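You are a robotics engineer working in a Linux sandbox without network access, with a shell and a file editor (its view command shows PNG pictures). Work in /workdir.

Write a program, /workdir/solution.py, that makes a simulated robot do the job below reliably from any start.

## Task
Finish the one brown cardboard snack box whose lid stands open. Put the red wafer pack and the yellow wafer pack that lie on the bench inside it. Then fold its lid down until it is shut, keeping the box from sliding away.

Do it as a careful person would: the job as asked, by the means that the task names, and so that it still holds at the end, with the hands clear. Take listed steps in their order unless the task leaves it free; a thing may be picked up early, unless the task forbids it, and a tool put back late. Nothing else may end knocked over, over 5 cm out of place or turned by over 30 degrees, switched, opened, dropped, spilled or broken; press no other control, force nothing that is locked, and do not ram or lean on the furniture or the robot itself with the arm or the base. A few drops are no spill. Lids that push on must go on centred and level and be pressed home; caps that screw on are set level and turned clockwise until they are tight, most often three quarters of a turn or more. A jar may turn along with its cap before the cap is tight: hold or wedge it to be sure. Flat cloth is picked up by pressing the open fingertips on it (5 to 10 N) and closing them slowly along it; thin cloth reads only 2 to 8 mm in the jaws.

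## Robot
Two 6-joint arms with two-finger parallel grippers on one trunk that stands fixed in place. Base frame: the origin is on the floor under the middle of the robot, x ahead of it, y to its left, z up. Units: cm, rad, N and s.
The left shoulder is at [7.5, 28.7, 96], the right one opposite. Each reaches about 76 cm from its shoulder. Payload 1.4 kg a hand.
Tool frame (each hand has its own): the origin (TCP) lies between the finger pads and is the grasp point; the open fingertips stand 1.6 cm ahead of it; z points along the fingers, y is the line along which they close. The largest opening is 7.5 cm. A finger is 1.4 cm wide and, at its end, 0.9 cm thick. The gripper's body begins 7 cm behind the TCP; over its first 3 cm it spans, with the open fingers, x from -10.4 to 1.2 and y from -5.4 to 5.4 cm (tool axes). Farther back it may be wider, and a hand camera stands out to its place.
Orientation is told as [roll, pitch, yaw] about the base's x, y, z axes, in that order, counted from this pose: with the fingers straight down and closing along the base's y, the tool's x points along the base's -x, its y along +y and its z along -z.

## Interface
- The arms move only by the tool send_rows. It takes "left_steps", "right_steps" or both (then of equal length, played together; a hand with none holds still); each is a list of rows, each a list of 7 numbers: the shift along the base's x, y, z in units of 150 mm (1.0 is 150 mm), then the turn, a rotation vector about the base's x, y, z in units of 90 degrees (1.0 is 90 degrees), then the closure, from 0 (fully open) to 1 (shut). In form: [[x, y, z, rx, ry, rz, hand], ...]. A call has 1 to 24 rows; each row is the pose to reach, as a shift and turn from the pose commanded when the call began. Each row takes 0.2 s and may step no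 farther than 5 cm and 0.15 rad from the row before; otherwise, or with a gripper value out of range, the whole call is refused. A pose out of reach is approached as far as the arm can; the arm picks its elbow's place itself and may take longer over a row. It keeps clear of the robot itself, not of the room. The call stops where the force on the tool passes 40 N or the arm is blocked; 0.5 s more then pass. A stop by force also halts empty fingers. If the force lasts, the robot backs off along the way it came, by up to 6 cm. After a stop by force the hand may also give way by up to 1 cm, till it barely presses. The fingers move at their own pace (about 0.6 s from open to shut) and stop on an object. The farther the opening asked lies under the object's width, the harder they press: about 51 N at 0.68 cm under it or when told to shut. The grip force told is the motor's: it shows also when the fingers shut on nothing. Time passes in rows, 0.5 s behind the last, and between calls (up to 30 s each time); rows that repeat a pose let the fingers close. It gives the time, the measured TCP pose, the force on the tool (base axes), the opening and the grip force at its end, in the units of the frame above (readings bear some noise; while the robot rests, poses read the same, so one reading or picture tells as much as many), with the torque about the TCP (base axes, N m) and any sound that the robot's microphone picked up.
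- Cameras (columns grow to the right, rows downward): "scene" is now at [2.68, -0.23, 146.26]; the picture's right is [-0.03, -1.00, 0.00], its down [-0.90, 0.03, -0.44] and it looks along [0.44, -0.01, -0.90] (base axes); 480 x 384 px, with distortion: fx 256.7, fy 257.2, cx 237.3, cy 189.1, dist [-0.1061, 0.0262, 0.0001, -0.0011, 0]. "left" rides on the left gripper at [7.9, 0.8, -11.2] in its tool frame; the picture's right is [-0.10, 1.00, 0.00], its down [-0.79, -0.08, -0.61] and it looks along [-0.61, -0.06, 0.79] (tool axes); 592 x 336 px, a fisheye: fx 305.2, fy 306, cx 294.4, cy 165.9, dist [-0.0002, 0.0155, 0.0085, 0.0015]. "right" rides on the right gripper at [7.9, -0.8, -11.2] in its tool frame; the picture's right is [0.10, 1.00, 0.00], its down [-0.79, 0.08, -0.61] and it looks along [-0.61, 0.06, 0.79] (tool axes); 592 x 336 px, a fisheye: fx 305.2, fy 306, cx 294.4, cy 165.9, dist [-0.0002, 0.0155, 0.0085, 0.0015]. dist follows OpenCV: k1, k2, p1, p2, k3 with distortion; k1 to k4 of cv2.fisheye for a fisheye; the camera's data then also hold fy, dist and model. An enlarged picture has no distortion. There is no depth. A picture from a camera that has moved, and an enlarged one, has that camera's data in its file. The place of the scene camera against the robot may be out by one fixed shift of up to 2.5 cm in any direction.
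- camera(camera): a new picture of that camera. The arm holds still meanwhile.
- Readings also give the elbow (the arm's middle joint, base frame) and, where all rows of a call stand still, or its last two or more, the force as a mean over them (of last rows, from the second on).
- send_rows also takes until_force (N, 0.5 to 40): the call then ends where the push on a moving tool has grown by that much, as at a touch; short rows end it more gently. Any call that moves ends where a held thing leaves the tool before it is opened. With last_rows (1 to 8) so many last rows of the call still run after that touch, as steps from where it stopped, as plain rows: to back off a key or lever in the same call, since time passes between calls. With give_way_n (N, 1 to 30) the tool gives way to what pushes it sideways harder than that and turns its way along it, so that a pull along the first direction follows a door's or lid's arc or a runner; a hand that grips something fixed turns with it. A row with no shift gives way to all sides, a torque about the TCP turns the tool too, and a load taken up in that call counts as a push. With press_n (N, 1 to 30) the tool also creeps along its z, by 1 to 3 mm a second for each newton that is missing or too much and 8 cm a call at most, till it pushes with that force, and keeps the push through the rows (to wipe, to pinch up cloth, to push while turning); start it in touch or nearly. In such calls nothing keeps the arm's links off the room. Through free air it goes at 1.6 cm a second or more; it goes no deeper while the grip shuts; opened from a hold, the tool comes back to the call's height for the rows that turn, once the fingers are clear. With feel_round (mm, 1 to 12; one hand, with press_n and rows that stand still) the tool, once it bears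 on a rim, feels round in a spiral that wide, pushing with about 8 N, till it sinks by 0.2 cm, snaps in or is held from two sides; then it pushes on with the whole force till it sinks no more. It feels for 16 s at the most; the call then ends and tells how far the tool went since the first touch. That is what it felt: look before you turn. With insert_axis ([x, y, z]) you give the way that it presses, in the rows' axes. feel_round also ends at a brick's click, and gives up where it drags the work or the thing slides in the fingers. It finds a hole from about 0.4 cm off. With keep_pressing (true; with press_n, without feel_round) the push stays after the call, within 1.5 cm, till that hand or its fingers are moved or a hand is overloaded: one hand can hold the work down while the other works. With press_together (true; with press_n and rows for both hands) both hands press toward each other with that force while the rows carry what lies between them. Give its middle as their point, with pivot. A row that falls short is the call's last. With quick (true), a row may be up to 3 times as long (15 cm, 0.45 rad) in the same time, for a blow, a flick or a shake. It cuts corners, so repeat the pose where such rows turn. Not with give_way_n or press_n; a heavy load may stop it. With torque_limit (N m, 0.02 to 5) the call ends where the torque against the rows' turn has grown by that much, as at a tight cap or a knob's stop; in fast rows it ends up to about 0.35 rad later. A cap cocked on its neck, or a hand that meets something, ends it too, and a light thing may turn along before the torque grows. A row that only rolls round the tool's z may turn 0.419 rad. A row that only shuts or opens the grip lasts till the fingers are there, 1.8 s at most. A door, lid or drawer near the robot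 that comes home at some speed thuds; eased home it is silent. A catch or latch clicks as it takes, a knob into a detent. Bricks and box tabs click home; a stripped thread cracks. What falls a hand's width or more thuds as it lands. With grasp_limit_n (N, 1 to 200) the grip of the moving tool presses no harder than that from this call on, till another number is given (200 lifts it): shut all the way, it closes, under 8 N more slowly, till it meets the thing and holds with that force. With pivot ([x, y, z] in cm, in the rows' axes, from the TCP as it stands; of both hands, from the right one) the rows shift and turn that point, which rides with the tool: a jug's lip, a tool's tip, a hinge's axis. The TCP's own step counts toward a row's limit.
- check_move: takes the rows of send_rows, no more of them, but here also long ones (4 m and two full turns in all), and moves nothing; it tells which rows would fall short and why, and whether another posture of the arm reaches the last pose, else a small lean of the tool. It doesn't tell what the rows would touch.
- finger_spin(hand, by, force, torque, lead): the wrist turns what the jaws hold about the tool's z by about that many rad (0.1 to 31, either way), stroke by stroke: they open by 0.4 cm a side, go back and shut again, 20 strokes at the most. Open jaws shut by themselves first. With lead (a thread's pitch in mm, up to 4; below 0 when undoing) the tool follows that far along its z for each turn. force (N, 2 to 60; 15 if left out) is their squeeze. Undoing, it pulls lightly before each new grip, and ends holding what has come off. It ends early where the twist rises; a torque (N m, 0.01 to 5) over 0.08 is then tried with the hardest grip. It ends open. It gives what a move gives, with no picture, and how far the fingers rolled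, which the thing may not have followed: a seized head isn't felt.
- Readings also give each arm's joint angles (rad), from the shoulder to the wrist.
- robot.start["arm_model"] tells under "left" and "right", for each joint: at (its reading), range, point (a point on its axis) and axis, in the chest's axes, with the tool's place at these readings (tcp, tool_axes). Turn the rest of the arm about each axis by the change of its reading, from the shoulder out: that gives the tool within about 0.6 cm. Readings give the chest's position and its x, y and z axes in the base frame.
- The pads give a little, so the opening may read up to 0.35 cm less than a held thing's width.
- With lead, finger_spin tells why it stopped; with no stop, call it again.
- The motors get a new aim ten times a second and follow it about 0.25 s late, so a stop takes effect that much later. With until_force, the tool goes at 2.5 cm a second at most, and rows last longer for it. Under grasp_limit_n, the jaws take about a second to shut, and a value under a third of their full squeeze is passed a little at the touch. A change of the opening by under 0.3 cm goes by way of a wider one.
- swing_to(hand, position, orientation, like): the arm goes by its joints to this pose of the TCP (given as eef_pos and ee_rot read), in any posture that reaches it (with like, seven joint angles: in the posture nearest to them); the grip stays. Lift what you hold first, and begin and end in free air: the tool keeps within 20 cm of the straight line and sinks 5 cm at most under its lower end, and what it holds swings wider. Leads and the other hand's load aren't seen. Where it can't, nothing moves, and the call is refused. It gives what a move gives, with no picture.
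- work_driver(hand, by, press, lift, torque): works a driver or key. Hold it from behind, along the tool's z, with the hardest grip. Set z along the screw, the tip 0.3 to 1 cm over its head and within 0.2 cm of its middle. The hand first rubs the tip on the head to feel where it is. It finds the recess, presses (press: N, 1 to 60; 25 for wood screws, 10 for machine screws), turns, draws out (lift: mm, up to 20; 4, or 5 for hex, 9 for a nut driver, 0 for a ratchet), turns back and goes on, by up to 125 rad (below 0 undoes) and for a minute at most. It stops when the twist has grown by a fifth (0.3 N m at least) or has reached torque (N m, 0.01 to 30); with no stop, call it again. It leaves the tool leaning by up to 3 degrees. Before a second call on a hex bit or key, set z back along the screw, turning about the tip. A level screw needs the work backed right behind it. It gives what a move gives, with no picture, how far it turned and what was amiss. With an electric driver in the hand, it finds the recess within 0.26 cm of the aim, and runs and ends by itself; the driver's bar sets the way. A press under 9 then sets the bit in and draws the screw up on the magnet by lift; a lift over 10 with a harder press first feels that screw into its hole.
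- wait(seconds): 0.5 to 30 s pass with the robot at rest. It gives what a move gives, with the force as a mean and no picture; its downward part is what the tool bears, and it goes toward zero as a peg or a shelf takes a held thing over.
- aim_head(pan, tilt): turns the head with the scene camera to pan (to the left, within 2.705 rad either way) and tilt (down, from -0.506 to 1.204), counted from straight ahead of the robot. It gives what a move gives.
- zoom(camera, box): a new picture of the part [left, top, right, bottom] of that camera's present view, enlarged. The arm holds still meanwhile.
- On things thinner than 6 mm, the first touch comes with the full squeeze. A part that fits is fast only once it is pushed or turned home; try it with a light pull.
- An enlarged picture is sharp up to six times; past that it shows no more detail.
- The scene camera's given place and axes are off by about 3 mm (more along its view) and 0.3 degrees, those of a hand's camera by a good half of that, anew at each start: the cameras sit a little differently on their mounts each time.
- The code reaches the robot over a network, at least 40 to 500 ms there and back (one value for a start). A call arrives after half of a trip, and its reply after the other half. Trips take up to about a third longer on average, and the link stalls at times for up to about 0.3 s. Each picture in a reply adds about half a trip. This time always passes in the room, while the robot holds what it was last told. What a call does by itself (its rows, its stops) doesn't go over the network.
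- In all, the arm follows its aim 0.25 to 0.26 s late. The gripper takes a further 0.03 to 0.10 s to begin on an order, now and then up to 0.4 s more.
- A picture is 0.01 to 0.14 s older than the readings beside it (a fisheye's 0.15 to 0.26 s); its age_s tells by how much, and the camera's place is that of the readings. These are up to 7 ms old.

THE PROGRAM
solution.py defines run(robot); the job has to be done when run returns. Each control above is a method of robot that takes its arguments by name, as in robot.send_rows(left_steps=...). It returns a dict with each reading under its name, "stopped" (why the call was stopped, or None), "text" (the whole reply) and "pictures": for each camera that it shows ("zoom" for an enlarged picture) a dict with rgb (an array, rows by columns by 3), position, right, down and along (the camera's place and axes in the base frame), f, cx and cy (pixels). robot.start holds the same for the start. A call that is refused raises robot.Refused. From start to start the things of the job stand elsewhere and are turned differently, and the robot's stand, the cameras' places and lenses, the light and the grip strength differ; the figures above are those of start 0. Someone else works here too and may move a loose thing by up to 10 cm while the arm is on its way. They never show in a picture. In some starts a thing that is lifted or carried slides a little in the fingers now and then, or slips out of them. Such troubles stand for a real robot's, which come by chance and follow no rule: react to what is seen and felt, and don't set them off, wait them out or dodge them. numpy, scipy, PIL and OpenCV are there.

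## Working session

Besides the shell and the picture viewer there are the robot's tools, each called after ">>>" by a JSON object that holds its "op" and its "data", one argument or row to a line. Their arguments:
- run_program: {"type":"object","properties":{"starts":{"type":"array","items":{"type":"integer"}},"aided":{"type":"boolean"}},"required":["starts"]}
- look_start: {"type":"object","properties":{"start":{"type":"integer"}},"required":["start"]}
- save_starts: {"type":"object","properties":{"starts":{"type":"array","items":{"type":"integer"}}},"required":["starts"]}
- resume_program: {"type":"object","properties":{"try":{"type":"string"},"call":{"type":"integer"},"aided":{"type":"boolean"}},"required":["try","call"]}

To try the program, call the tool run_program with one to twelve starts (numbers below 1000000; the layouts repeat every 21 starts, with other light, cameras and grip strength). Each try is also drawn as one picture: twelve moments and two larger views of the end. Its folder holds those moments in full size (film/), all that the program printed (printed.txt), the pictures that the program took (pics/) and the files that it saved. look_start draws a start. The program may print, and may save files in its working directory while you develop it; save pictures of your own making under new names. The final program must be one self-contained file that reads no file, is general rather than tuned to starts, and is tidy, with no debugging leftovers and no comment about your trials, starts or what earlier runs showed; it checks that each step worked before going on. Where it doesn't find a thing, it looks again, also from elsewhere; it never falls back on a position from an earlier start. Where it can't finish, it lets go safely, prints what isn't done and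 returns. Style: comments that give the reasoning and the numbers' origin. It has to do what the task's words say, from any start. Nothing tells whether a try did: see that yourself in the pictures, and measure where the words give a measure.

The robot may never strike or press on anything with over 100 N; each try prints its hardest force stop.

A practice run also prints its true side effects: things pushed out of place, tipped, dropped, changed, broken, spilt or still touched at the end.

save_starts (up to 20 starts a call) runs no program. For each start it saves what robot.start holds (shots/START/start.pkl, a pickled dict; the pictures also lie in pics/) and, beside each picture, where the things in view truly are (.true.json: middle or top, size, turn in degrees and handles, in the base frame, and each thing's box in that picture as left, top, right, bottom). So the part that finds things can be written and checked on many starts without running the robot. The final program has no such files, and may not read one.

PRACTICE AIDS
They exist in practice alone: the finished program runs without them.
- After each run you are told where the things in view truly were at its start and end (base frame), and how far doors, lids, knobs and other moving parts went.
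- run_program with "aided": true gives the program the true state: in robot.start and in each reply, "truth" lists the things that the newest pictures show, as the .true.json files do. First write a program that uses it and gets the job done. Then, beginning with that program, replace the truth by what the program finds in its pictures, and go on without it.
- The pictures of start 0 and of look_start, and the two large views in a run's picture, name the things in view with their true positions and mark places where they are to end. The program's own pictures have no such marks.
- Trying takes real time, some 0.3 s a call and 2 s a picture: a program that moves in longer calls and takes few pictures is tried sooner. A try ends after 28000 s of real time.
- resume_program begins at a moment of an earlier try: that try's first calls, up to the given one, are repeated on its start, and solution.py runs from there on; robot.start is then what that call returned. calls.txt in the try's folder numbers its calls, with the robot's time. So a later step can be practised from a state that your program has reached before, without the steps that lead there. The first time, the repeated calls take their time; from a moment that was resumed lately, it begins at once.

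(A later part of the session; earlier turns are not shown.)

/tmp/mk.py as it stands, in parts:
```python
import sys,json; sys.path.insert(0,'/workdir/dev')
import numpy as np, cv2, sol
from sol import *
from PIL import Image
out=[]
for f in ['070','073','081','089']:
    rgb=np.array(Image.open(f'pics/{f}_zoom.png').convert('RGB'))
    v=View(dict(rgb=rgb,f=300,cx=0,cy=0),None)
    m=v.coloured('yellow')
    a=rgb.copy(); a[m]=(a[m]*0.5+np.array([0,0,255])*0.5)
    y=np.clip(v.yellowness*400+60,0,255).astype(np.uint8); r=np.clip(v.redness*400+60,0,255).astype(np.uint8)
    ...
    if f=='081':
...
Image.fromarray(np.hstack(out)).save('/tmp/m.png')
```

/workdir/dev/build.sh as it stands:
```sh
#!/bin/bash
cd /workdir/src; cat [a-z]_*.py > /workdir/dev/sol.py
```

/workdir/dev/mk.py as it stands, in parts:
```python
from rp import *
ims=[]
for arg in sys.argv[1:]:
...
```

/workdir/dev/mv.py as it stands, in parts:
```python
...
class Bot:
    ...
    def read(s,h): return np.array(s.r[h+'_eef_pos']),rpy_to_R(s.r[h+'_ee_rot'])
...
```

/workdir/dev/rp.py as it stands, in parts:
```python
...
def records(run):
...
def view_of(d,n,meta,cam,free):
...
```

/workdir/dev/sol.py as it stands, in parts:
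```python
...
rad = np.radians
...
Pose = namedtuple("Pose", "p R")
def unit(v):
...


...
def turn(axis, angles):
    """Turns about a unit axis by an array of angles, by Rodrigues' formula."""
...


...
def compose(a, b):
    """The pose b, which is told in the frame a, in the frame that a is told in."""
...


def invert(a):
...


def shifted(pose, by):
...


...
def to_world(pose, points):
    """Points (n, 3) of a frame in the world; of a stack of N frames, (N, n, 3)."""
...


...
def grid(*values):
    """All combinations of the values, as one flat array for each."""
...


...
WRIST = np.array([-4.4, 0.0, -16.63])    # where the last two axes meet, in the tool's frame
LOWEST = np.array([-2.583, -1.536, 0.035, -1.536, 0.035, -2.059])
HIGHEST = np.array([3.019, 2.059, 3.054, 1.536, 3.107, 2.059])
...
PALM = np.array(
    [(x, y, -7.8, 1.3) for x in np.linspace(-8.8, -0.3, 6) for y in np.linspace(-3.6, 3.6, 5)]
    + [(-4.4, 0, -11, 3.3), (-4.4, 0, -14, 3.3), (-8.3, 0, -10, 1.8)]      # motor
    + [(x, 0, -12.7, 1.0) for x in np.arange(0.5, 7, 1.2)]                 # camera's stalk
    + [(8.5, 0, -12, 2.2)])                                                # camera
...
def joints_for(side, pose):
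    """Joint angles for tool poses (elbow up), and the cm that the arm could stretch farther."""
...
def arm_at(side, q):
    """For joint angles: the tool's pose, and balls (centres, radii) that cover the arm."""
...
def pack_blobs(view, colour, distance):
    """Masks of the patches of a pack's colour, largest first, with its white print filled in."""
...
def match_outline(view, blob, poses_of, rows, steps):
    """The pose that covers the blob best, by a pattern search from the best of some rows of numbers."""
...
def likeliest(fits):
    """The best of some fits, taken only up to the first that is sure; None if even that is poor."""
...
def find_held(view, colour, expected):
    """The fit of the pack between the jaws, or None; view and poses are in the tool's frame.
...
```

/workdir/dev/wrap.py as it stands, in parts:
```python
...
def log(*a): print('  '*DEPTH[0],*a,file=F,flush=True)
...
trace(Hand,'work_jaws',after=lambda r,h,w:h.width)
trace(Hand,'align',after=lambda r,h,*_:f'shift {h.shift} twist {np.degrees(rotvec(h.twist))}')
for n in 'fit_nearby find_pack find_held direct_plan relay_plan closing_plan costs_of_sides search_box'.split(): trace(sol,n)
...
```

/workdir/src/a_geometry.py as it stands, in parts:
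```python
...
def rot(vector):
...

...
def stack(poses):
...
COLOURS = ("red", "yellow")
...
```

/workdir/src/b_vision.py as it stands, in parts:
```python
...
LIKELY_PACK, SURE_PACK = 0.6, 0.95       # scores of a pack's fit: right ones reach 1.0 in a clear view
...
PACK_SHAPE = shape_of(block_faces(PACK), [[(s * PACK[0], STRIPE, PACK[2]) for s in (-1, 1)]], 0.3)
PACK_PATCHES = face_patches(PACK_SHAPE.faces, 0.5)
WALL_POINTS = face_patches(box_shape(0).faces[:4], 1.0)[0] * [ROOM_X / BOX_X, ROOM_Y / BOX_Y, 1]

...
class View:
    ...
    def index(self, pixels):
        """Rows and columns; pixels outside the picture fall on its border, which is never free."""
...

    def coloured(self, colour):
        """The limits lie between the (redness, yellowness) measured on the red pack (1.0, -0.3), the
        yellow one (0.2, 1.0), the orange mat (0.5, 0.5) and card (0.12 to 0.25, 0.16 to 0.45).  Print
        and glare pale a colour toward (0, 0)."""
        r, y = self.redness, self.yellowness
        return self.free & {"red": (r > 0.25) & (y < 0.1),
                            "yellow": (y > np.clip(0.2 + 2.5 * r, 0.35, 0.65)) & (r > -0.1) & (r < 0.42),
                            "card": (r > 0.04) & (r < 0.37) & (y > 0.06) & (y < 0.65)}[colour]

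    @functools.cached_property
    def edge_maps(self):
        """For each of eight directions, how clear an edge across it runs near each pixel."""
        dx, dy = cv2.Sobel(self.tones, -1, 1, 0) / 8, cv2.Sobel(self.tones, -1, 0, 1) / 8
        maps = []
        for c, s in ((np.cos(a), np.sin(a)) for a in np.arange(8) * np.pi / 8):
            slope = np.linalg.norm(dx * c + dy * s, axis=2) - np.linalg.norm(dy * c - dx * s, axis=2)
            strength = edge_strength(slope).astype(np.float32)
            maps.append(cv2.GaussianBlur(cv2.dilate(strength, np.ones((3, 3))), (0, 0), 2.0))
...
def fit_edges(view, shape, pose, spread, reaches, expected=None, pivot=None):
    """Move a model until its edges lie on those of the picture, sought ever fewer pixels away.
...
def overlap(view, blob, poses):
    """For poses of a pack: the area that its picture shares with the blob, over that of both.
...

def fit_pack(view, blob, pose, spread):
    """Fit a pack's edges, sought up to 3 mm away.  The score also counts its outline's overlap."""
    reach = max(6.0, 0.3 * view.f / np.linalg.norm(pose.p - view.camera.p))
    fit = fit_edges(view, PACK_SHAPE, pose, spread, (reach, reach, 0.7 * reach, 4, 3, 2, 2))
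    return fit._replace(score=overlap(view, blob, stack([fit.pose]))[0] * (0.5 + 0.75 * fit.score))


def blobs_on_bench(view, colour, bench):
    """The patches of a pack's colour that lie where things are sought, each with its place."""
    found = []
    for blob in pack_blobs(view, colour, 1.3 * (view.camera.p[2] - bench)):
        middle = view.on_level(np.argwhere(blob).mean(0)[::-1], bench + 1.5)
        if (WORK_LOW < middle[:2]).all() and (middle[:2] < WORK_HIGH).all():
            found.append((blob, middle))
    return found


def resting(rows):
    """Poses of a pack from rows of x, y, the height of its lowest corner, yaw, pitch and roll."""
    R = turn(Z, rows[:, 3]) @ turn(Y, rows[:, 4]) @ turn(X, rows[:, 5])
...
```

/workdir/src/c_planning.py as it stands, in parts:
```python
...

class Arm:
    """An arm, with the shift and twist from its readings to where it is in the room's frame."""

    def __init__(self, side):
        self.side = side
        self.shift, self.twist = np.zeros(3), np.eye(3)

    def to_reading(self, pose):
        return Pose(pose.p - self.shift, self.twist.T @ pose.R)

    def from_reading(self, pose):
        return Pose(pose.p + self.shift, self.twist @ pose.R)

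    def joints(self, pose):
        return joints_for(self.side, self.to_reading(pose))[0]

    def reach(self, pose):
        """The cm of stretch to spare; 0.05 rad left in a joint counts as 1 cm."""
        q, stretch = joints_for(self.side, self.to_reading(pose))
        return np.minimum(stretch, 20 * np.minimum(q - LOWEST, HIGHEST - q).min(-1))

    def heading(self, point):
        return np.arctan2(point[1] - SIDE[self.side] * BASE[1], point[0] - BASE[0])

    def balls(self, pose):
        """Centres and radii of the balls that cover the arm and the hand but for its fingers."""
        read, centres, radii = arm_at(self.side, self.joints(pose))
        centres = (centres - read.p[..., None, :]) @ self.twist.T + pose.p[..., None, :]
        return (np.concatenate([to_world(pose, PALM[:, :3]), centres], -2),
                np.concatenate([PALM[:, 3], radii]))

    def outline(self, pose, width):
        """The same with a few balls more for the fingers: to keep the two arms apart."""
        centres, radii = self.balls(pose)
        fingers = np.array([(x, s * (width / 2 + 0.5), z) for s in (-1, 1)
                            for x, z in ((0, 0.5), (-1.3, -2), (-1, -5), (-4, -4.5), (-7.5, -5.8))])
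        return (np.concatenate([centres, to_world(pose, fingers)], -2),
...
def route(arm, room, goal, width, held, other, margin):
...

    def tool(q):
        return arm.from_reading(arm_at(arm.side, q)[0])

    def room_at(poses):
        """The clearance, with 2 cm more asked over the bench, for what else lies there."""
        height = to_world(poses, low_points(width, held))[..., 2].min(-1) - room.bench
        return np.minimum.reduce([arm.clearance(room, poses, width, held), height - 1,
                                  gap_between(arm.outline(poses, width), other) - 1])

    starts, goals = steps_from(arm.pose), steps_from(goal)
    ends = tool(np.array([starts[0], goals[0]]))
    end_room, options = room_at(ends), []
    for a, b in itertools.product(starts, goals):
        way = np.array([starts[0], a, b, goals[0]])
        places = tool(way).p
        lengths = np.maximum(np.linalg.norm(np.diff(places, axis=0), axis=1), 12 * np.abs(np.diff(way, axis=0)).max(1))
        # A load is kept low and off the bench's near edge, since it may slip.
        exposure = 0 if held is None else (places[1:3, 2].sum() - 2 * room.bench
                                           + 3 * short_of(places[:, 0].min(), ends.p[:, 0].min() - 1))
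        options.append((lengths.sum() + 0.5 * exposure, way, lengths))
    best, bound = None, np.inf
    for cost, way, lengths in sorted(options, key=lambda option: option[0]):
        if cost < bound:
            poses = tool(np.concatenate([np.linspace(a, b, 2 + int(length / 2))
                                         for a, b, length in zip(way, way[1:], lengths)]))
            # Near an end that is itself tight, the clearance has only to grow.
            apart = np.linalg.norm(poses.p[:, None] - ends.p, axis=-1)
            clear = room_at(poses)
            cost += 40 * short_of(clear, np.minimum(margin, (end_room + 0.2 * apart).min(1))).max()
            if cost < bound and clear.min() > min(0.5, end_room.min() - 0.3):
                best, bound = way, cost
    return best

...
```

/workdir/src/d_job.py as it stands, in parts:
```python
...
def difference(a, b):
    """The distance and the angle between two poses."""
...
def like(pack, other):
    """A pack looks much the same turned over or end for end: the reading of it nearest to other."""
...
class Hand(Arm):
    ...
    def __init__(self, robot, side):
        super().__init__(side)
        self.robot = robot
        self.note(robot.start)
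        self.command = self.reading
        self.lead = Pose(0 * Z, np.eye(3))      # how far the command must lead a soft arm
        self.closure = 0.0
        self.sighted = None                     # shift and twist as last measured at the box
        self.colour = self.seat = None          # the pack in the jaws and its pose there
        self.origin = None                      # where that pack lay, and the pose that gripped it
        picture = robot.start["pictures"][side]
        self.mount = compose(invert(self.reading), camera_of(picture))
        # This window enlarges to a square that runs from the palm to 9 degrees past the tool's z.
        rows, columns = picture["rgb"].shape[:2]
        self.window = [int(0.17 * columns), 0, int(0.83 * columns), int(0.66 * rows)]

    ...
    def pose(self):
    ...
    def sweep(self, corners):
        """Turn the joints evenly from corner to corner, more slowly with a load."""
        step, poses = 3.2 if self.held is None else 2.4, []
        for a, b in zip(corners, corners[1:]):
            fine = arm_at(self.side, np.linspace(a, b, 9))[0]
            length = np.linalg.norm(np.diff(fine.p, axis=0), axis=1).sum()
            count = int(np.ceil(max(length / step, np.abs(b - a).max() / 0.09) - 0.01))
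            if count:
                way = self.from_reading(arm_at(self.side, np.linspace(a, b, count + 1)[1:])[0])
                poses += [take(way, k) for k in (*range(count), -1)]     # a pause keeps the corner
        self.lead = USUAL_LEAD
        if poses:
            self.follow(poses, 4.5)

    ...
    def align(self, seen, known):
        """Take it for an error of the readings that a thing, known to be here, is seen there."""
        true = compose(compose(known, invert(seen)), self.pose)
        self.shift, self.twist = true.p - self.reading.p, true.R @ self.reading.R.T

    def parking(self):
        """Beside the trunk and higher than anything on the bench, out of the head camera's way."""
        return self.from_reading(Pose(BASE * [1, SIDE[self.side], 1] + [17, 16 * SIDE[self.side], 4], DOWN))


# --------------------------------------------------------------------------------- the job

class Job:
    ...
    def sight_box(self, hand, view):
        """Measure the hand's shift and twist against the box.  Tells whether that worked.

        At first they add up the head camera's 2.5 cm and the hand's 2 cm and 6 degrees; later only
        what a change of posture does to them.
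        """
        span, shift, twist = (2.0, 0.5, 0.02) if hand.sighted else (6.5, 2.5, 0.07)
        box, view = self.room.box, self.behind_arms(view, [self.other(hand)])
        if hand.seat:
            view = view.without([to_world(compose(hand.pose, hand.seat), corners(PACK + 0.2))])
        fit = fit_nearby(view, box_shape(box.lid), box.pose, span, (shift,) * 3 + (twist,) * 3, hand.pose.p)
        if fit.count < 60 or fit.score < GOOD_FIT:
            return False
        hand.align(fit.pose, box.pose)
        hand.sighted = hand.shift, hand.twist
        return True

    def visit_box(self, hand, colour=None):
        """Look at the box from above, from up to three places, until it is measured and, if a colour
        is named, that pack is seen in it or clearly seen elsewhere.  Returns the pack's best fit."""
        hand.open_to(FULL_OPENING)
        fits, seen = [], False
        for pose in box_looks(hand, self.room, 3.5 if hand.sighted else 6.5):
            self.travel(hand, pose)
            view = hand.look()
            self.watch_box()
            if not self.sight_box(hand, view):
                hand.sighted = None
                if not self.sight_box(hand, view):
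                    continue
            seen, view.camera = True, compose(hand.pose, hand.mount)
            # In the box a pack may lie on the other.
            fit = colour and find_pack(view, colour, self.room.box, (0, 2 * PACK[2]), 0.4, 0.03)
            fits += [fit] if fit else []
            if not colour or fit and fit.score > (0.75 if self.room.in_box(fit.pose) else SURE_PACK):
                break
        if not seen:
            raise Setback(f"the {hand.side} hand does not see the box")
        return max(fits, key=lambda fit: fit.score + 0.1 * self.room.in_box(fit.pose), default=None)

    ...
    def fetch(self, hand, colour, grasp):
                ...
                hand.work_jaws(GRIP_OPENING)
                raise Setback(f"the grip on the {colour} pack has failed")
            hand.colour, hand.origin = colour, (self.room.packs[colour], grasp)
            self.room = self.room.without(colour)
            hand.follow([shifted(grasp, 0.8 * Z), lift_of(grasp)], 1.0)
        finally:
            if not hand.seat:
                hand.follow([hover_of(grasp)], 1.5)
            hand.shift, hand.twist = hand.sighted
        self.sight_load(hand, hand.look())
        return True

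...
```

```bash
cd /workdir/src; python3 - <<'E'
import re
def sub(path,old,new,count=1):
    s=open(path).read(); assert s.count(old)>=1,(path,old); assert count!=1 or s.count(old)==1,(path,old,s.count(old)); open(path,'w').write(s.replace(old,new))
P='c_planning.py'; J='d_job.py'; V='b_vision.py'
s=open(P).read()
a=s.index('class Arm:'); b=s.index('    def heading(self')
s=s[:a]+'''class Arm:
    """An arm and the errors of its readings: slack in its joints, and a shift to the room's frame."""

    def __init__(self, side):
        self.side = side
        self.shift, self.slack = np.zeros(3), np.zeros(6)

    def bent(self, pose, by):
        q = joints_for(self.side, pose)[0]
        return compose(arm_at(self.side, q + by)[0], compose(invert(arm_at(self.side, q)[0]), pose))

    def to_reading(self, pose):
        return self.bent(shifted(pose, -self.shift), -self.slack)

    def from_reading(self, pose):
        return shifted(self.bent(pose, self.slack), self.shift)

    def joints(self, pose):
        return joints_for(self.side, shifted(pose, -self.shift))[0]

    def tool(self, q):
        return shifted(arm_at(self.side, q)[0], self.shift)

    def reach(self, pose):
        """The cm of stretch to spare; 0.05 rad left in a joint counts as 1 cm."""
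        q, stretch = joints_for(self.side, shifted(pose, -self.shift))
        return np.minimum(stretch, 20 * np.minimum(q - self.slack - LOWEST, HIGHEST + self.slack - q).min(-1))

'''+s[b:]
open(P,'w').write(s)
sub(P,'''        read, centres, radii = arm_at(self.side, self.joints(pose))
        centres = (centres - read.p[..., None, :]) @ self.twist.T + pose.p[..., None, :]
        return (np.concatenate([to_world(pose, PALM[:, :3]), centres], -2),''','''        _, centres, radii = arm_at(self.side, self.joints(pose))
        return (np.concatenate([to_world(pose, PALM[:, :3]), centres + self.shift], -2),''')
sub(P,'''    def tool(q):
        return arm.from_reading(arm_at(arm.side, q)[0])

''','')
sub(P,'ends = tool(','ends = arm.tool('); sub(P,'places = tool(way)','places = arm.tool(way)')
sub(P,'''            poses = tool(np.concatenate([np.linspace(a, b, 2 + int(length / 2))
                                         for a, b, length in zip(way, way[1:], lengths)]))''','''            poses = arm.tool(np.concatenate([np.linspace(a, b, 2 + int(length / 2))
                                             for a, b, length in zip(way, way[1:], lengths)]))''')
sub(J,'fine = arm_at(self.side, np.linspace(a, b, 9))[0]','fine = self.tool(np.linspace(a, b, 9))')
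sub(J,'way = self.from_reading(arm_at(self.side, np.linspace(a, b, count + 1)[1:])[0])','way = self.tool(np.linspace(a, b, count + 1)[1:])')
sub(J,'''        """Take it for an error of the readings that a thing, known to be here, is seen there."""
        true = compose(compose(known, invert(seen)), self.pose)
        self.shift, self.twist = true.p - self.reading.p, true.R @ self.reading.R.T
''','''        """Take it for an error of the readings that a thing, known to be here, is seen there.

        The turn is laid to the three wrist joints, so that it carries over to other postures.
        """
        true = compose(compose(known, invert(seen)), self.pose)
        turned = Pose(self.reading.p + (self.reading.R - true.R) @ WRIST, true.R)
        change = joints_for(self.side, turned)[0] - joints_for(self.side, self.reading)[0]
        self.slack = np.array([0, 0, 0, change[1:4].sum(), *change[4:]])
        self.shift = true.p - self.bent(self.reading, self.slack).p
''')
sub(J,"self.sighted = None                     # shift and twist as last measured at the box","self.sighted = False                    # whether shift and slack have been measured")
sub(J,"hand.sighted = hand.shift, hand.twist\n","hand.sighted = True\n")
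sub(J,"                hand.sighted = None\n","                hand.sighted = False\n")
sub(J,"            hand.shift, hand.twist = hand.sighted\n","")
sub(J,"Measure the hand's shift and twist against the box.","Measure the errors of the hand's readings against the box.")
E
cd ../dev; sed -i "s/twist {np.degrees(rotvec(h.twist))}/slack {np.degrees(h.slack[3:])}/" wrap.py; bash build.sh; cat cs.py
```

```text
from rp import *
P={'red':[],'yellow':[],'card':[],'bg':[]}
rng=np.random.default_rng(0)
for run in sorted(glob.glob('/workdir/runs/013*')):
    for d,name,n,meta,cam,free,a,r,T in records(run):
        if not r: continue
        if name=='find_pack' and r.score>1.0 and len(a)>5 or name=='find_held' and r.score>0.95:
            v,rgb=view_of(d,n,meta,cam,free)
            pts=np.column_stack([rng.uniform(-4.4,4.4,1500),rng.uniform(-.9,1.9,1500),np.ones(1500)])
            w=to_world(r.pose,pts); w=w[v.shows(w)]; i=v.index(v.project(w)); P[a[0]].append(np.column_stack([v.redness[i],v.yellowness[i]]))
            o=v.without([to_world(r.pose,corners(PACK+0.3))]).free & ~v.without([to_world(r.pose,corners(PACK+1.5))]).free
            i=np.argwhere(o); i=tuple(i[rng.integers(len(i),size=1500)].T); P['bg'].append(np.column_stack([v.redness[i],v.yellowness[i]]))
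        if name=='fit_nearby' and r.score>0.6 and n%3==0:
            v,rgb=view_of(d,n,meta,cam,free)
            w=to_world(r.pose,face_patches(a[0].faces,0.7)[0]); w=w[v.shows(w)]; i=v.index(v.project(w)); P['card'].append(np.column_stack([v.redness[i],v.yellowness[i]]))
ims=[]
for k,l in P.items():
    x=np.vstack(l); H=np.histogram2d(-x[:,1],x[:,0],bins=(400,400),range=((-1.4,.6),(-.4,1.6)))[0]
    img=cv2.applyColorMap((np.log1p(H)/np.log1p(H.max())*255).astype(np.uint8),cv2.COLORMAP_TURBO)[...,::-1].copy()
    for t in np.arange(-.4,1.6,.2): cv2.line(img,(int((t+.4)*200+.5),0),(int((t+.4)*200+.5),399),(90,90,90),1); cv2.line(img,(0,int((t+.4)*200+.5)),(399,int((t+.4)*200+.5)),(90,90,90),1)
    cv2.line(img,(80,280),(80+int(.45*280),0),(255,255,255),1)
    cv2.putText(img,k,(300,20),0,.6,(255,255,255)); ims.append(img)
sheet(ims,4,size=450)
```

```bash
cd /workdir/dev; cat > bench.py <<'E'
"""bench.py runs...: replay pack fits, print score stats and tilt/yaw error against truth"""
from rp import *
import multiprocessing as mp
def one(run):
    out=[]
    for d,name,n,meta,cam,free,a,r,T in records(run):
        if name not in('find_pack','find_held'): continue
        v,rgb=view_of(d,n,meta,cam,free); t=time.process_time(); new=getattr(sol,name)(v,*a); t=time.process_time()-t
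        kind='held' if name=='find_held' else 'head' if len(a)==2 else 'hand' if len(a)>5 else 'box'
        out.append((d.split('/')[-1],n,kind,a[0],r.score if r else 0,new.score if new else 0,t,difference(r.pose,like(new.pose,r.pose)) if r and new else None))
    return out
if __name__=='__main__':
    runs=[d for pat in sys.argv[1:] for d in sorted(glob.glob(f'/workdir/runs/{pat}*')) if glob.glob(d+'/rec.pkl')]
    with mp.Pool(2) as p: R=sum(p.map(one,runs,1),[])
    for kind in('head','hand','held','box'):
        for c in COLOURS:
            x=np.array([e[4:7] for e in R if e[2]==kind and e[3]==c])
            if len(x): print(kind,c,len(x),'old',np.percentile(x[:,0],[0,10,25,50]).round(2),'new',np.percentile(x[:,1],[0,10,25,50]).round(2),'t',x[:,2].mean().round(1))
    print(' '.join(f'{e[0][2:]}:{e[1]}{e[2]}={e[4]:.2f}>{e[5]:.2f}' for e in R if e[5]<0.85 or e[5]<e[4]-0.06))
E
cd ../src; cat > /tmp/ed.py <<'E'
def sub(path,old,new,count=1):
    s=open(path).read(); assert s.count(old)>=1,(path,old); assert count!=1 or s.count(old)==1,(path,old,s.count(old)); open(path,'w').write(s.replace(old,new))
def between(path,a,b,new):
    s=open(path).read(); i=s.index(a); j=s.index(b,i+1) if b else len(s); open(path,'w').write(s[:i]+new+s[j:])
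G='/workdir/src/a_geometry.py'; P='/workdir/src/c_planning.py'; J='/workdir/src/d_job.py'; V='/workdir/src/b_vision.py'
E
cp /tmp/ed.py ../dev/ed.py; cd ../dev; python3 - <<'E'
from ed import *
between(V,'    def coloured(self, colour):','    @functools.cached_property','''    def coloured(self, colour):
        """The limits lie between the (redness, yellowness) measured on the red pack (1.0, -0.3), the
        yellow one (0.2, 1.0), the orange mat (0.5, 0.5) and card (0.12 to 0.25, 0.16 to 0.45).  Print
        and glare pale a pack toward (0, 0); pale pixels count where they join strong ones."""
        r, y = self.redness, self.yellowness
        if colour == "card":
            return self.free & (r > 0.04) & (r < 0.37) & (y > 0.06) & (y < 0.65)
        pale, strong = {"red": ((r > 0.17) & (y < 0.3 * r) & (y < 0.1), r > 0.35),
                        "yellow": ((y > 0.2) & (r > -0.1) & (r < 0.4 * np.minimum(y, 1)), y > 0.5 + r)}[colour]
        labels = cv2.connectedComponents((self.free & pale).astype(np.uint8), connectivity=4)[1]
        return np.isin(labels, labels[self.free & pale & strong])

''')
between(V,'def fit_pack(','def blobs_on_bench','''def fit_pack(view, blob, pose, spread):
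    """Fit a pack's edges, sought up to 3 mm away.  The score also counts its outline's overlap.

    Seams and print run beside the edges, so a doubtful fit is tried again from poses round it.
    """
    def fit_from(start):
        fit = fit_edges(view, PACK_SHAPE, start, spread, (reach, reach, 0.7 * reach, 4, 3, 2, 2))
        return fit._replace(score=overlap(view, blob, stack([fit.pose]))[0] * (0.5 + 0.75 * fit.score))

    reach = max(6.0, 0.3 * view.f / np.linalg.norm(pose.p - view.camera.p))
    best = fit_from(pose)
    for step in SHAKES * np.minimum(spread, (0.3, 0.3, 0.3, 0.05, 0.05, 0.05)):
        if 0.65 < best.score < SURE_PACK:
            best = max(best, fit_from(Pose(best.pose.p + step[:3], rot(step[3:]) @ best.pose.R)),
                       key=lambda fit: fit.score)
    return best


''')
sub(V,"WALL_POINTS =","SHAKES = np.random.default_rng(0).normal(size=(10, 6))\nWALL_POINTS =")
E
bash build.sh; time python3 bench.py 012 013
```

```text
multiprocessing.pool.RemoteTraceback: 
"""
Traceback (most recent call last):
  File "/workdir/dev/bench.py", line 8, in one
    v,rgb=view_of(d,n,meta,cam,free); t=time.process_time(); new=getattr(sol,name)(v,*a); t=time.process_time()-t
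                                                                 ~~~~~~~~~~~~~~~~~^^^^^^
  File "/workdir/dev/wrap.py", line 83, in g
    r=f(view,*a,**k)
  File "/workdir/dev/wrap.py", line 32, in g
    try: r=f(*a,**k)
           ~^^^^^^^^
  File "/workdir/dev/sol.py", line 626, in find_pack
    return likeliest(itertools.chain(unmoved, sought))
  File "/workdir/dev/sol.py", line 595, in likeliest
    for fit in fits:
               ^^^^
  File "/workdir/dev/sol.py", line 623, in <genexpr>
    unmoved = (fit_pack(view, blob, known, (1, 1, rise, tilt, tilt, 0.1)) for blob, _ in blobs if known)
               ~~~~~~~~^^^^^^^^^^^^^^^^^^^^^^^^^^^^^^^^^^^^^^^^^^^^^^^^^^
  File "/workdir/dev/sol.py", line 562, in fit_pack
    best = fit_from(pose)
  File "/workdir/dev/sol.py", line 558, in fit_from
    fit = fit_edges(view, PACK_SHAPE, start, spread, (reach, reach, 0.7 * reach, 4, 3, 2, 2))
  File "/workdir/dev/sol.py", line 424, in fit_edges
    doubt = np.diag(np.asarray(spread, float) ** -2)
                    ~~~~~~~~~~^^^^^^^^^^^^^^^
ValueError: setting an array element with a sequence. The requested array has an inhomogeneous shape after 1 dimensions. The detected shape was (6,) + inhomogeneous part.
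"""

The above exception was the direct cause of the following exception:

Traceback (most recent call last):
  File "/workdir/dev/bench.py", line 14, in <module>
    with mp.Pool(2) as p: R=sum(p.map(one,runs,1),[])
                                ~~~~~^^^^^^^^^^^^
ValueError: setting an array element with a sequence. The requested array has an inhomogeneous shape after 1 dimensions. The detected shape was (6,) + inhomogeneous part.

real	3m34.877s
user	6m31.323s
sys	0m1.237s
```

```bash
cd /workdir/dev; export OMP_NUM_THREADS=1 OPENBLAS_NUM_THREADS=1; time python3 bench.py 013
```

```text
head red 32 old [0.   0.09 0.86 0.93] new [0.   0.1  1.04 1.07] t 0.8
head yellow 60 old [0.74 0.89 0.95 0.95] new [0.9  0.91 0.94 0.96] t 3.1
hand red 45 old [0.   0.83 0.97 1.01] new [0.   0.96 0.99 1.02] t 0.7
hand yellow 40 old [0.62 0.88 1.01 1.06] new [0.95 0.98 1.03 1.05] t 0.3
held red 20 old [0.73 0.82 0.89 1.03] new [0.75 0.88 0.97 1.02] t 0.7
held yellow 20 old [0.75 0.82 0.84 0.87] new [0.72 0.81 0.85 1.  ] t 1.7
box red 9 old [0.91 0.95 0.96 1.03] new [1.01 1.02 1.02 1.03] t 0.4
box yellow 11 old [0.8  0.83 0.87 0.92] new [0.89 0.93 0.95 0.98] t 3.1
3_start1:104head=0.97>0.90 3_start1:116hand=1.10>0.95 3_start10:21hand=0.00>0.00 3_start2:51head=0.00>0.00 3_start2:83head=0.00>0.00 3_start2:86hand=1.02>0.96 3_start2:123head=0.00>0.00 3_start2:156head=0.00>0.00 3_start4:67held=0.83>0.72 3_start4:70held=0.75>0.74 3_start5:28held=0.73>0.77 3_start5:31held=0.74>0.75 3_start7:85held=0.85>0.82 3_start7:99box=1.07>1.00 3_start9:31hand=0.70>0.84 3_start9:100hand=1.13>1.07 3_start9:112held=0.84>0.81 3_start9:114held=0.85>0.84
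real	3m16.740s
user	5m57.291s
sys	0m1.199s
```

```bash
cd /workdir/dev; python3 mk.py 013_start4:67,70 013_start5:28 013_start7:85 013_start9:112,31,64 013_start2:51
```

```text
(no output)
```

View /tmp/m.png

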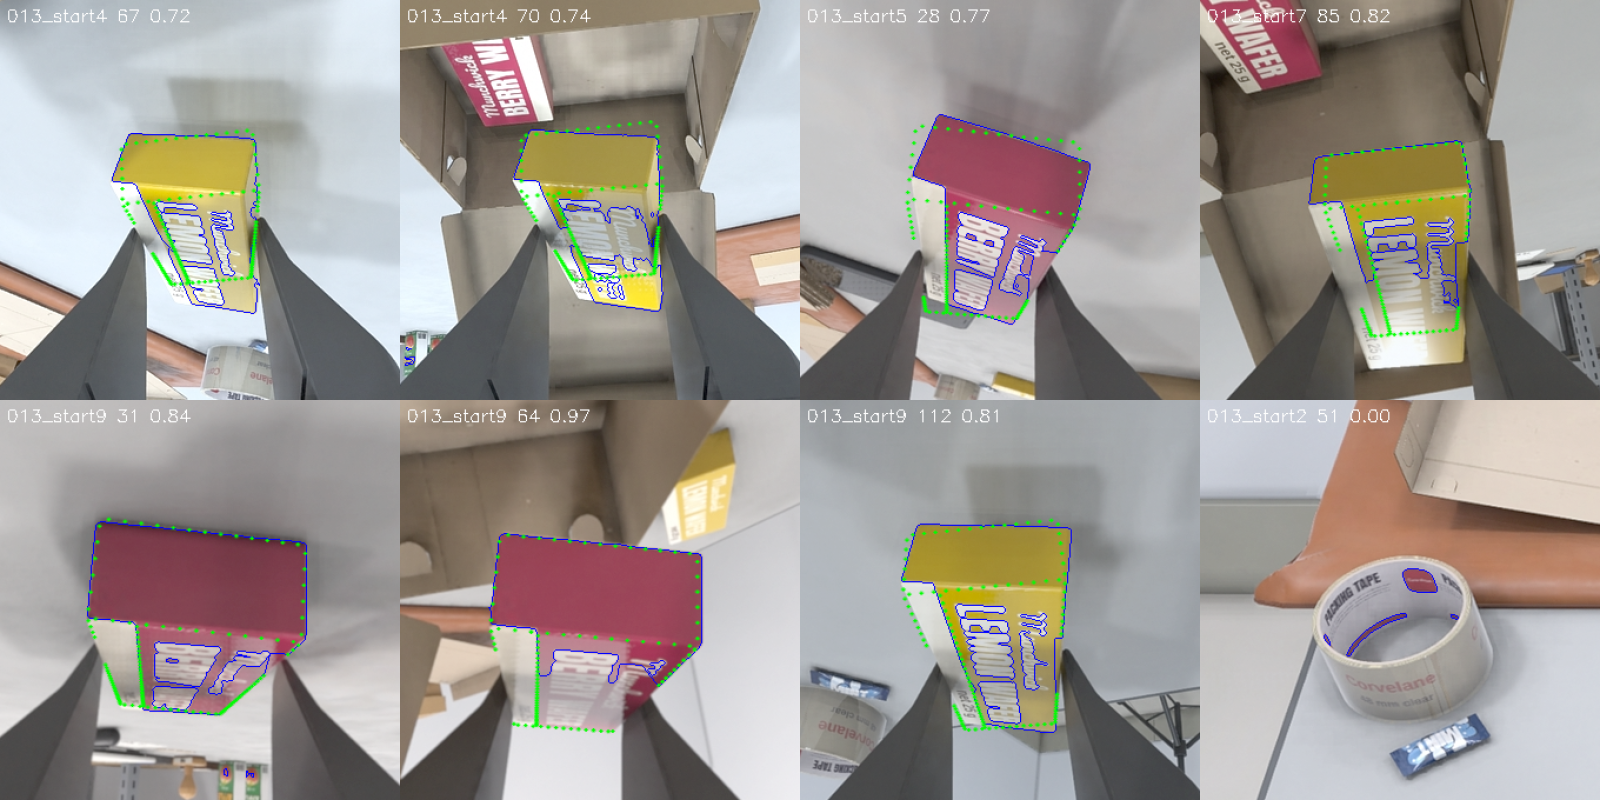

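```bash
cd /workdir/dev; export OMP_NUM_THREADS=1 OPENBLAS_NUM_THREADS=1; python3 - <<'E'
from ed import *
between(V,'def find_held(','def hand_solids','''def find_held(view, colour, expected):
    """The fit of the pack between the jaws, or None; view and poses are in the tool's frame.

    There a pack can only slide and swing along the jaws' faces, and roll a little about its length.
    Its outline tells little of the swing, so that is tried in small steps.
    """
    def poses_of(rows):
        return Pose(expected.p + rows[:, :3], turn(Y, rows[:, 3]) @ expected.R @ turn(X, rows[:, 4]))

    def fits(blob):
        spread = (0.5, 0.15, 0.5, 0.08, 0.1, 0.08)
        yield fit_pack(view, blob, expected, spread)
        for swing in sorted(range(-70, 71, 7), key=abs):
            rows = np.column_stack(grid(np.arange(-4, 4.1), [0], np.arange(-2, 3.1), [rad(swing)], [0]))
            yield fit_pack(view, blob, match_outline(view, blob, poses_of, rows, (0.5, 0, 0.5, 0, 0.08)), spread)

    blobs = pack_blobs(view, colour, 12.0)
    return likeliest(fits(blobs[0])) if blobs else None


''')
E
bash build.sh; cat > t7.py <<'E'
from rp import *
import re
for run in sorted(glob.glob('/workdir/runs/013*')):
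    L=open(run+'/log.txt').read().split('\n')
    for d,name,n,meta,cam,free,a,r,T in records(run):
        if name!='find_held': continue
        v,rgb=view_of(d,n,meta,cam,free); t=time.time(); new=sol.find_held(v,*a)
        i=next(i for i,l in enumerate(L) if f'find_held v{n:03d}' in l); g=[l for l in L[:i] if '> fetch' in l][-1]
        m=re.search(r'P\(\[([^\]]*)\] z\[([^\]]*)\] y(-?\d+)',g); z=unit(np.array(m[2].split(),float)); yaw=float(m[3])
        h=np.array([np.cos(rad(yaw)),np.sin(rad(yaw)),0]); x=unit(h-Z*(h@z)/z[2]); y=np.cross(z,x)
        R=new.pose.R
        print(d[-7:],n,a[0][0],f'{r.score:.2f}>{new.score:.2f} grasp roll {np.degrees(np.arcsin(y[2])):.0f} seen roll {np.degrees(np.arcsin(R[1,2])):.0f} skew {np.degrees(np.arcsin(R[1,0])):.0f}',new.pose.p,f'swing {np.degrees(np.arcsin(R[2,0])):.0f} was {np.degrees(np.arcsin(a[1].R[2,0])):.0f}',a[1].p,f'{time.time()-t:.1f}')
E
python3 t7.py
```

```text
_start0 44 r 1.03>1.04 grasp roll -0 seen roll 1 skew 1 [1.55 0.08 0.52] swing 27 was 27 [2.21 0.   0.77] 0.1
_start0 47 r 1.03>1.03 grasp roll -0 seen roll 1 skew 1 [1.5  0.08 0.61] swing 26 was 27 [1.51 0.   0.63] 0.0
_start0 85 y 0.99>1.03 grasp roll -0 seen roll 1 skew 0 [ 1.5  -0.09  0.37] swing -27 was -28 [ 1.38 -0.    0.42] 0.0
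_start0 88 y 0.99>1.00 grasp roll -0 seen roll -1 skew 0 [ 1.55 -0.07  0.25] swing -28 was -27 [ 1.5  -0.    0.36] 0.0
_start1 82 r 1.08>1.07 grasp roll -0 seen roll 0 skew 0 [ 0.37 -0.01  0.94] swing 36 was 36 [0.26 0.   0.95] 0.0
_start1 85 r 0.99>0.99 grasp roll -0 seen roll 0 skew 0 [ 0.33 -0.03  1.05] swing 36 was 36 [ 0.37 -0.    0.94] 0.0
_start1 125 y 0.86>1.01 grasp roll 0 seen roll 1 skew -0 [0.03 0.14 1.05] swing 18 was 19 [0.08 0.   1.01] 0.0
_start1 127 y 0.82>1.02 grasp roll 0 seen roll 2 skew -1 [0.08 0.06 1.28] swing 20 was 20 [0.1  0.   1.22] 0.0
_start2 33 r 1.10>1.09 grasp roll 0 seen roll 0 skew -0 [ 0.33 -0.18  0.9 ] swing 21 was 20 [ 0.25 -0.    0.98] 0.1
_start2 35 r 1.08>0.90 grasp roll 0 seen roll -2 skew 2 [0.36 0.01 0.82] swing 21 was 21 [ 0.32 -0.    0.9 ] 4.9
_start2 101 y 1.01>1.04 grasp roll -0 seen roll -0 skew 0 [-0.03  0.05  0.93] swing -21 was -21 [ 0.08 -0.    1.  ] 0.0
_start2 104 y 1.02>1.02 grasp roll -0 seen roll -1 skew 0 [0.16 0.06 1.3 ] swing -20 was -21 [-0.03  0.    0.92] 0.1
_start4 26 r 0.83>0.88 grasp roll -0 seen roll -1 skew 3 [0.68 0.12 1.14] swing 36 was 37 [0.64 0.   1.09] 2.6
_start4 29 r 0.89>0.93 grasp roll -0 seen roll -3 skew 3 [0.67 0.11 1.11] swing 36 was 36 [ 0.67 -0.    1.1 ] 3.3
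_start4 67 y 0.83>0.84 grasp roll -15 seen roll -12 skew 2 [-0.28  0.21  1.51] swing 31 was 28 [-0.83  0.    2.41] 3.1
_start4 70 y 0.75>0.91 grasp roll -15 seen roll -13 skew 3 [-0.48  0.19  1.87] swing 30 was 38 [-0.5  -0.    3.42] 3.7
_start5 28 r 0.73>1.09 grasp roll -15 seen roll -14 skew -0 [0.68 0.16 1.58] swing 36 was 36 [0.57 0.   1.64] 0.0
_start5 31 r 0.74>1.04 grasp roll -15 seen roll -12 skew -0 [0.75 0.18 1.61] swing 36 was 41 [1.08 0.   0.75] 0.1
_start5 68 y 0.87>1.03 grasp roll -0 seen roll -5 skew 0 [ 0.37 -0.05  0.95] swing -37 was -37 [ 0.26 -0.    1.01] 0.0
_start5 70 y 0.89>1.02 grasp roll -0 seen roll -4 skew 0 [ 0.36 -0.06  0.97] swing -37 was -37 [ 0.27 -0.    1.18] 0.0
_start6 25 r 1.07>1.07 grasp roll -0 seen roll 1 skew -0 [ 0.61 -0.08  0.95] swing 29 was 29 [ 0.58 -0.    0.95] 0.0
_start6 29 r 1.07>1.07 grasp roll -0 seen roll 1 skew -0 [ 0.62 -0.08  0.94] swing 29 was 29 [ 0.62 -0.    0.96] 0.0
_start6 72 y 0.89>0.85 grasp roll -0 seen roll 0 skew 0 [ 0.27 -0.07  1.17] swing 28 was 29 [ 0.26 -0.    0.97] 4.2
_start6 75 y 0.84>0.86 grasp roll -0 seen roll 0 skew 0 [ 0.3  -0.04  1.08] swing 28 was 27 [ 0.18 -0.    1.35] 3.7
_start7 30 r 1.08>1.07 grasp roll 0 seen roll 0 skew -0 [ 0.06 -0.13  0.88] swing 20 was 20 [-0.01 -0.    0.92] 0.1
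_start7 33 r 1.06>1.07 grasp roll 0 seen roll 1 skew -0 [ 0.06 -0.13  0.84] swing 20 was 20 [ 0.05 -0.    0.89] 0.1
_start7 82 y 0.80>1.02 grasp roll 0 seen roll 0 skew 0 [-0.17 -0.08  0.91] swing 19 was 19 [-0.19  0.    0.94] 0.1
_start7 85 y 0.85>0.81 grasp roll 0 seen roll 3 skew -3 [ 0.34 -0.11  2.53] swing 40 was 58 [1.65 0.   2.37] 3.9
_start7 88 y 0.85>1.08 grasp roll 0 seen roll 0 skew 0 [-0.17 -0.08  0.91] swing 19 was 74 [ 2.74 -0.    2.9 ] 3.0
_start7 91 y 1.04>1.05 grasp roll 0 seen roll 1 skew -0 [-0.11 -0.06  0.79] swing 19 was 19 [-0.17 -0.    0.92] 0.1
_start8 38 r 1.04>1.03 grasp roll -0 seen roll -0 skew -1 [1.   0.11 0.9 ] swing 22 was 23 [0.95 0.   0.95] 0.1
_start8 40 r 1.05>1.04 grasp roll -0 seen roll -0 skew -1 [1.01 0.12 0.84] swing 22 was 22 [1.01 0.   0.88] 0.1
_start8 83 y 1.11>1.01 grasp roll -0 seen roll -2 skew 2 [-1.44  0.03  1.18] swing 15 was 13 [-0.67  0.    0.89] 0.2
_start8 87 y 1.11>1.09 grasp roll -0 seen roll -1 skew 1 [-1.35 -0.03  1.28] swing 19 was 19 [-1.38 -0.    1.37] 0.1
_start9 61 r 0.99>0.99 grasp roll -0 seen roll 0 skew -0 [ 1.45  0.1  -0.35] swing 43 was 43 [1.19 0.   0.25] 0.1
_start9 64 r 0.89>0.97 grasp roll -0 seen roll 0 skew 0 [ 1.57  0.1  -0.25] swing 40 was 43 [ 1.45  0.   -0.35] 0.1
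_start9 67 r 0.88>0.97 grasp roll -0 seen roll 0 skew 0 [ 1.56  0.1  -0.24] swing 40 was 76 [ 3.98 -0.    0.31] 3.2
_start9 70 r 0.98>0.98 grasp roll -0 seen roll 0 skew -0 [ 1.57  0.1  -0.25] swing 40 was 40 [ 1.57  0.   -0.24] 0.1
_start9 112 y 0.84>1.07 grasp roll -10 seen roll -10 skew 0 [0.48 0.06 1.45] swing 28 was 28 [0.53 0.   1.44] 0.1
_start9 114 y 0.85>1.06 grasp roll -10 seen roll -9 skew 0 [0.49 0.05 1.44] swing 28 was 27 [ 0.36 -0.    1.63] 0.1
```

```bash
cd /workdir; awk '/> fold_lid/{f=1} f' runs/013_start0/log.txt | grep -v "fit_nearby\|align\|find_pack" | cut -c1-170 | head -32; echo;  awk '/> fold_lid/{f=1} f' runs/013_start6/log.txt | grep -v "fit_nearby\|align\|find_pack" | cut -c1-170 | head -14; grep -n "zoom" runs/013_start0/calls.txt | sed -n 45,60p | cut -c1-150
```

```text
 > fold_lid 
   - closing_plan  -> Closing(1.2 right [ 0.56  0.31 -0.77] (0, 9.4) leave 9 P([51.8 -0.3 75.3] z[ 0.13 -0.75 -0.64] y165))  [14.5s]
   > approach left P([52.6  2.8 78.6] z[ 0.13 -0.75 -0.64] y165)
     - travel left P([52.6  2.8 78.6] z[ 0.13 -0.75 -0.64] y165) -> None err [0.26 0.21 0.65] 0.9 lead [0.  0.  0.4] w0.02 [0.0s]
     - settle left P([52.6  2.8 78.6] z[ 0.13 -0.75 -0.64] y165) -> None err [-0.14  0.09  0.06] 0.0 lead [-0.03 -0.05 -0.07] w0.02 [0.0s]
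   - settle left P([52.2  0.3 75.3] z[ 0.13 -0.75 -0.64] y165) -> None err [-0.07  0.06  0.06] 0.3 lead [ 0.1  -0.08 -0.36] w0.02 [0.0s]
   - settle left P([51.8 -0.3 75.3] z[ 0.13 -0.75 -0.64] y165) 0.40 -> None err [-0.21  0.04 -0.36] 0.4 lead [-0.13 -0.14  0.41] w0.02 [0.0s]
   > approach right P([ 37.1 -20.4  89.9] z[ 0.56  0.31 -0.77] y151)
     - travel right P([ 37.1 -20.4  89.9] z[ 0.56  0.31 -0.77] y151) -> None err [-0.04 -0.11  0.28] 0.6 lead [0.  0.  0.4] w0.0 [0.1s]
        T pack [47.3, -4.2, 72.1] -36.0 0 box [47.2, -5.9, 71.1] 147.0 pack [46.6, -6.0, 74.1] 146.0 0 lid 119.6 
     ! watch_box the box is not where it was
   ! approach the box is not where it was
 ! fold_lid the box is not where it was
 > survey 
   - measure_box Box(P([48.5 -6.8 72.3] z[0. 0. 1.] y146) lid 124.0) -> Box(P([48.1 -7.3 72.3] z[0. 0. 1.] y147) lid 120.5)  [1.8s]
   - travel left P([ 24.2  45.6 100.9] z[-0.06  0.01 -1.  ] y-180) 4.00 -> None err [ 0.17 -0.08  0.33] 0.3 lead [0.  0.  0.4] w0.02 [0.1s]
   - travel right P([ 24.  -48.5 100.5] z[-0.08 -0.06 -0.99] y177) 4.00 -> None err [0.03 0.24 0.36] 0.2 lead [0.  0.  0.4] w0.0 [0.1s]
      T pack [47.3, -4.2, 72.1] -36.0 0 box [47.2, -6.0, 71.1] 147.0 pack [46.6, -6.0, 74.1] 146.0 0 lid 119.6 
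   - measure_box Box(P([48.1 -7.3 72.3] z[0. 0. 1.] y147) lid 120.5) -> Box(P([48.1 -7.3 72.3] z[0. 0. 1.] y147) lid 120.5)  [1.6s]
 > fold_lid 
   - closing_plan  -> Closing(1.2 right [ 0.57  0.31 -0.77] (0, 9.4) leave 9 P([51.4 -0.8 75.3] z[ 0.13 -0.76 -0.64] y164))  [16.4s]
   > approach left P([52.3  2.4 78.6] z[ 0.13 -0.76 -0.64] y164)
     - travel left P([52.3  2.4 78.6] z[ 0.13 -0.76 -0.64] y164) -> None err [0.21 0.29 0.63] 0.6 lead [0.  0.  0.4] w0.02 [0.1s]
     - settle left P([52.3  2.4 78.6] z[ 0.13 -0.76 -0.64] y164) -> None err [-0.05  0.06 -0.06] 0.2 lead [-0.23 -0.31 -0.33] w0.02 [0.0s]
   - settle left P([51.9 -0.1 75.3] z[ 0.13 -0.76 -0.64] y164) -> None err [-0.1  -0.05  0.02] 0.2 lead [-0.05 -0.14 -0.47] w0.02 [0.0s]
   - settle left P([51.4 -0.8 75.3] z[ 0.13 -0.76 -0.64] y164) 0.40 -> None err [-0.15  0.   -0.38] 0.5 lead [ 0.05 -0.26  0.4 ] w0.02 [0.0s]
   > approach right P([ 37.1 -20.4  90.4] z[ 0.57  0.31 -0.77] y151)
     - travel right P([ 37.1 -20.4  90.4] z[ 0.57  0.31 -0.77] y151) -> None err [ 0.18 -0.32  0.4 ] 0.8 lead [0.  0.  0.4] w0.0 [0.1s]
        T pack [47.0, -4.7, 72.1] -36.0 0 box [46.9, -6.4, 71.1] 147.0 pack [46.3, -6.4, 74.1] 146.0 0 lid 119.6 
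     ! watch_box the box is not where it was
   ! approach the box is not where it was
 ! fold_lid the box is not where it was

 > fold_lid 
   - closing_plan  -> Closing(1.3 left [ 0.39 -0.51 -0.77] (0, 9.4) leave 8 P([ 56.9 -14.3  74.8] z[ 0.15  0.75 -0.64] y-173))  [7.7s]
   > approach right P([ 57.5 -17.6  78. ] z[ 0.15  0.75 -0.64] y-173)
     - travel right P([ 57.5 -17.6  78. ] z[ 0.15  0.75 -0.64] y-173) -> None err [ 0.24 -0.18  0.62] 0.9 lead [0.  0.  0.4] w0.01 [0.1s]
     - settle right P([ 57.5 -17.6  78. ] z[ 0.15  0.75 -0.64] y-173) -> None err [-0.09 -0.03  0.06] 0.2 lead [-0.1  -0.02 -0.37] w0.01 [0.0s]
   - settle right P([ 57.3 -15.   74.8] z[ 0.15  0.75 -0.64] y-173) -> None err [ 0.04  0.03 -0.08] 0.5 lead [-0.35  0.03 -0.73] w0.01 [0.0s]
   - settle right P([ 56.9 -14.3  74.8] z[ 0.15  0.75 -0.64] y-173) 0.40 -> None err [-0.11  0.02 -0.05] 0.4 lead [0.46 0.18 1.09] w0.01 [0.0s]
   > approach left P([45.9  7.8 90.2] z[ 0.39 -0.51 -0.77] y171)
     - travel left P([45.9  7.8 90.2] z[ 0.39 -0.51 -0.77] y171) -> None err [0.17 0.04 0.76] 0.5 lead [0.  0.  0.4] w1.79 [0.1s]
        T pack [55.1, -5.5, 72.1] 117.0 0 box [52.9, -6.7, 71.1] 26.0 pack [51.5, -7.7, 73.5] -15.0 17 lid 119.5 
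     ! watch_box the box is not where it was
   ! approach the box is not where it was
 ! fold_lid the box is not where it was
 > survey 
120:120 302.2 s zoom
121:121 302.7 s zoom
122:122 303.1 s zoom
125:125 315.4 s zoom
126:126 317.3 s zoom
128:128 339.3 s zoom
129:129 339.8 s zoom
136:136 348.6 s zoom
142:142 359.4 s zoom
143:143 359.9 s zoom
144:144 360.4 s zoom
147:147 372.1 s zoom
148:148 374.3 s zoom
150:150 396.6 s zoom
151:151 397.1 s zoom
156:156 403.4 s zoom
```

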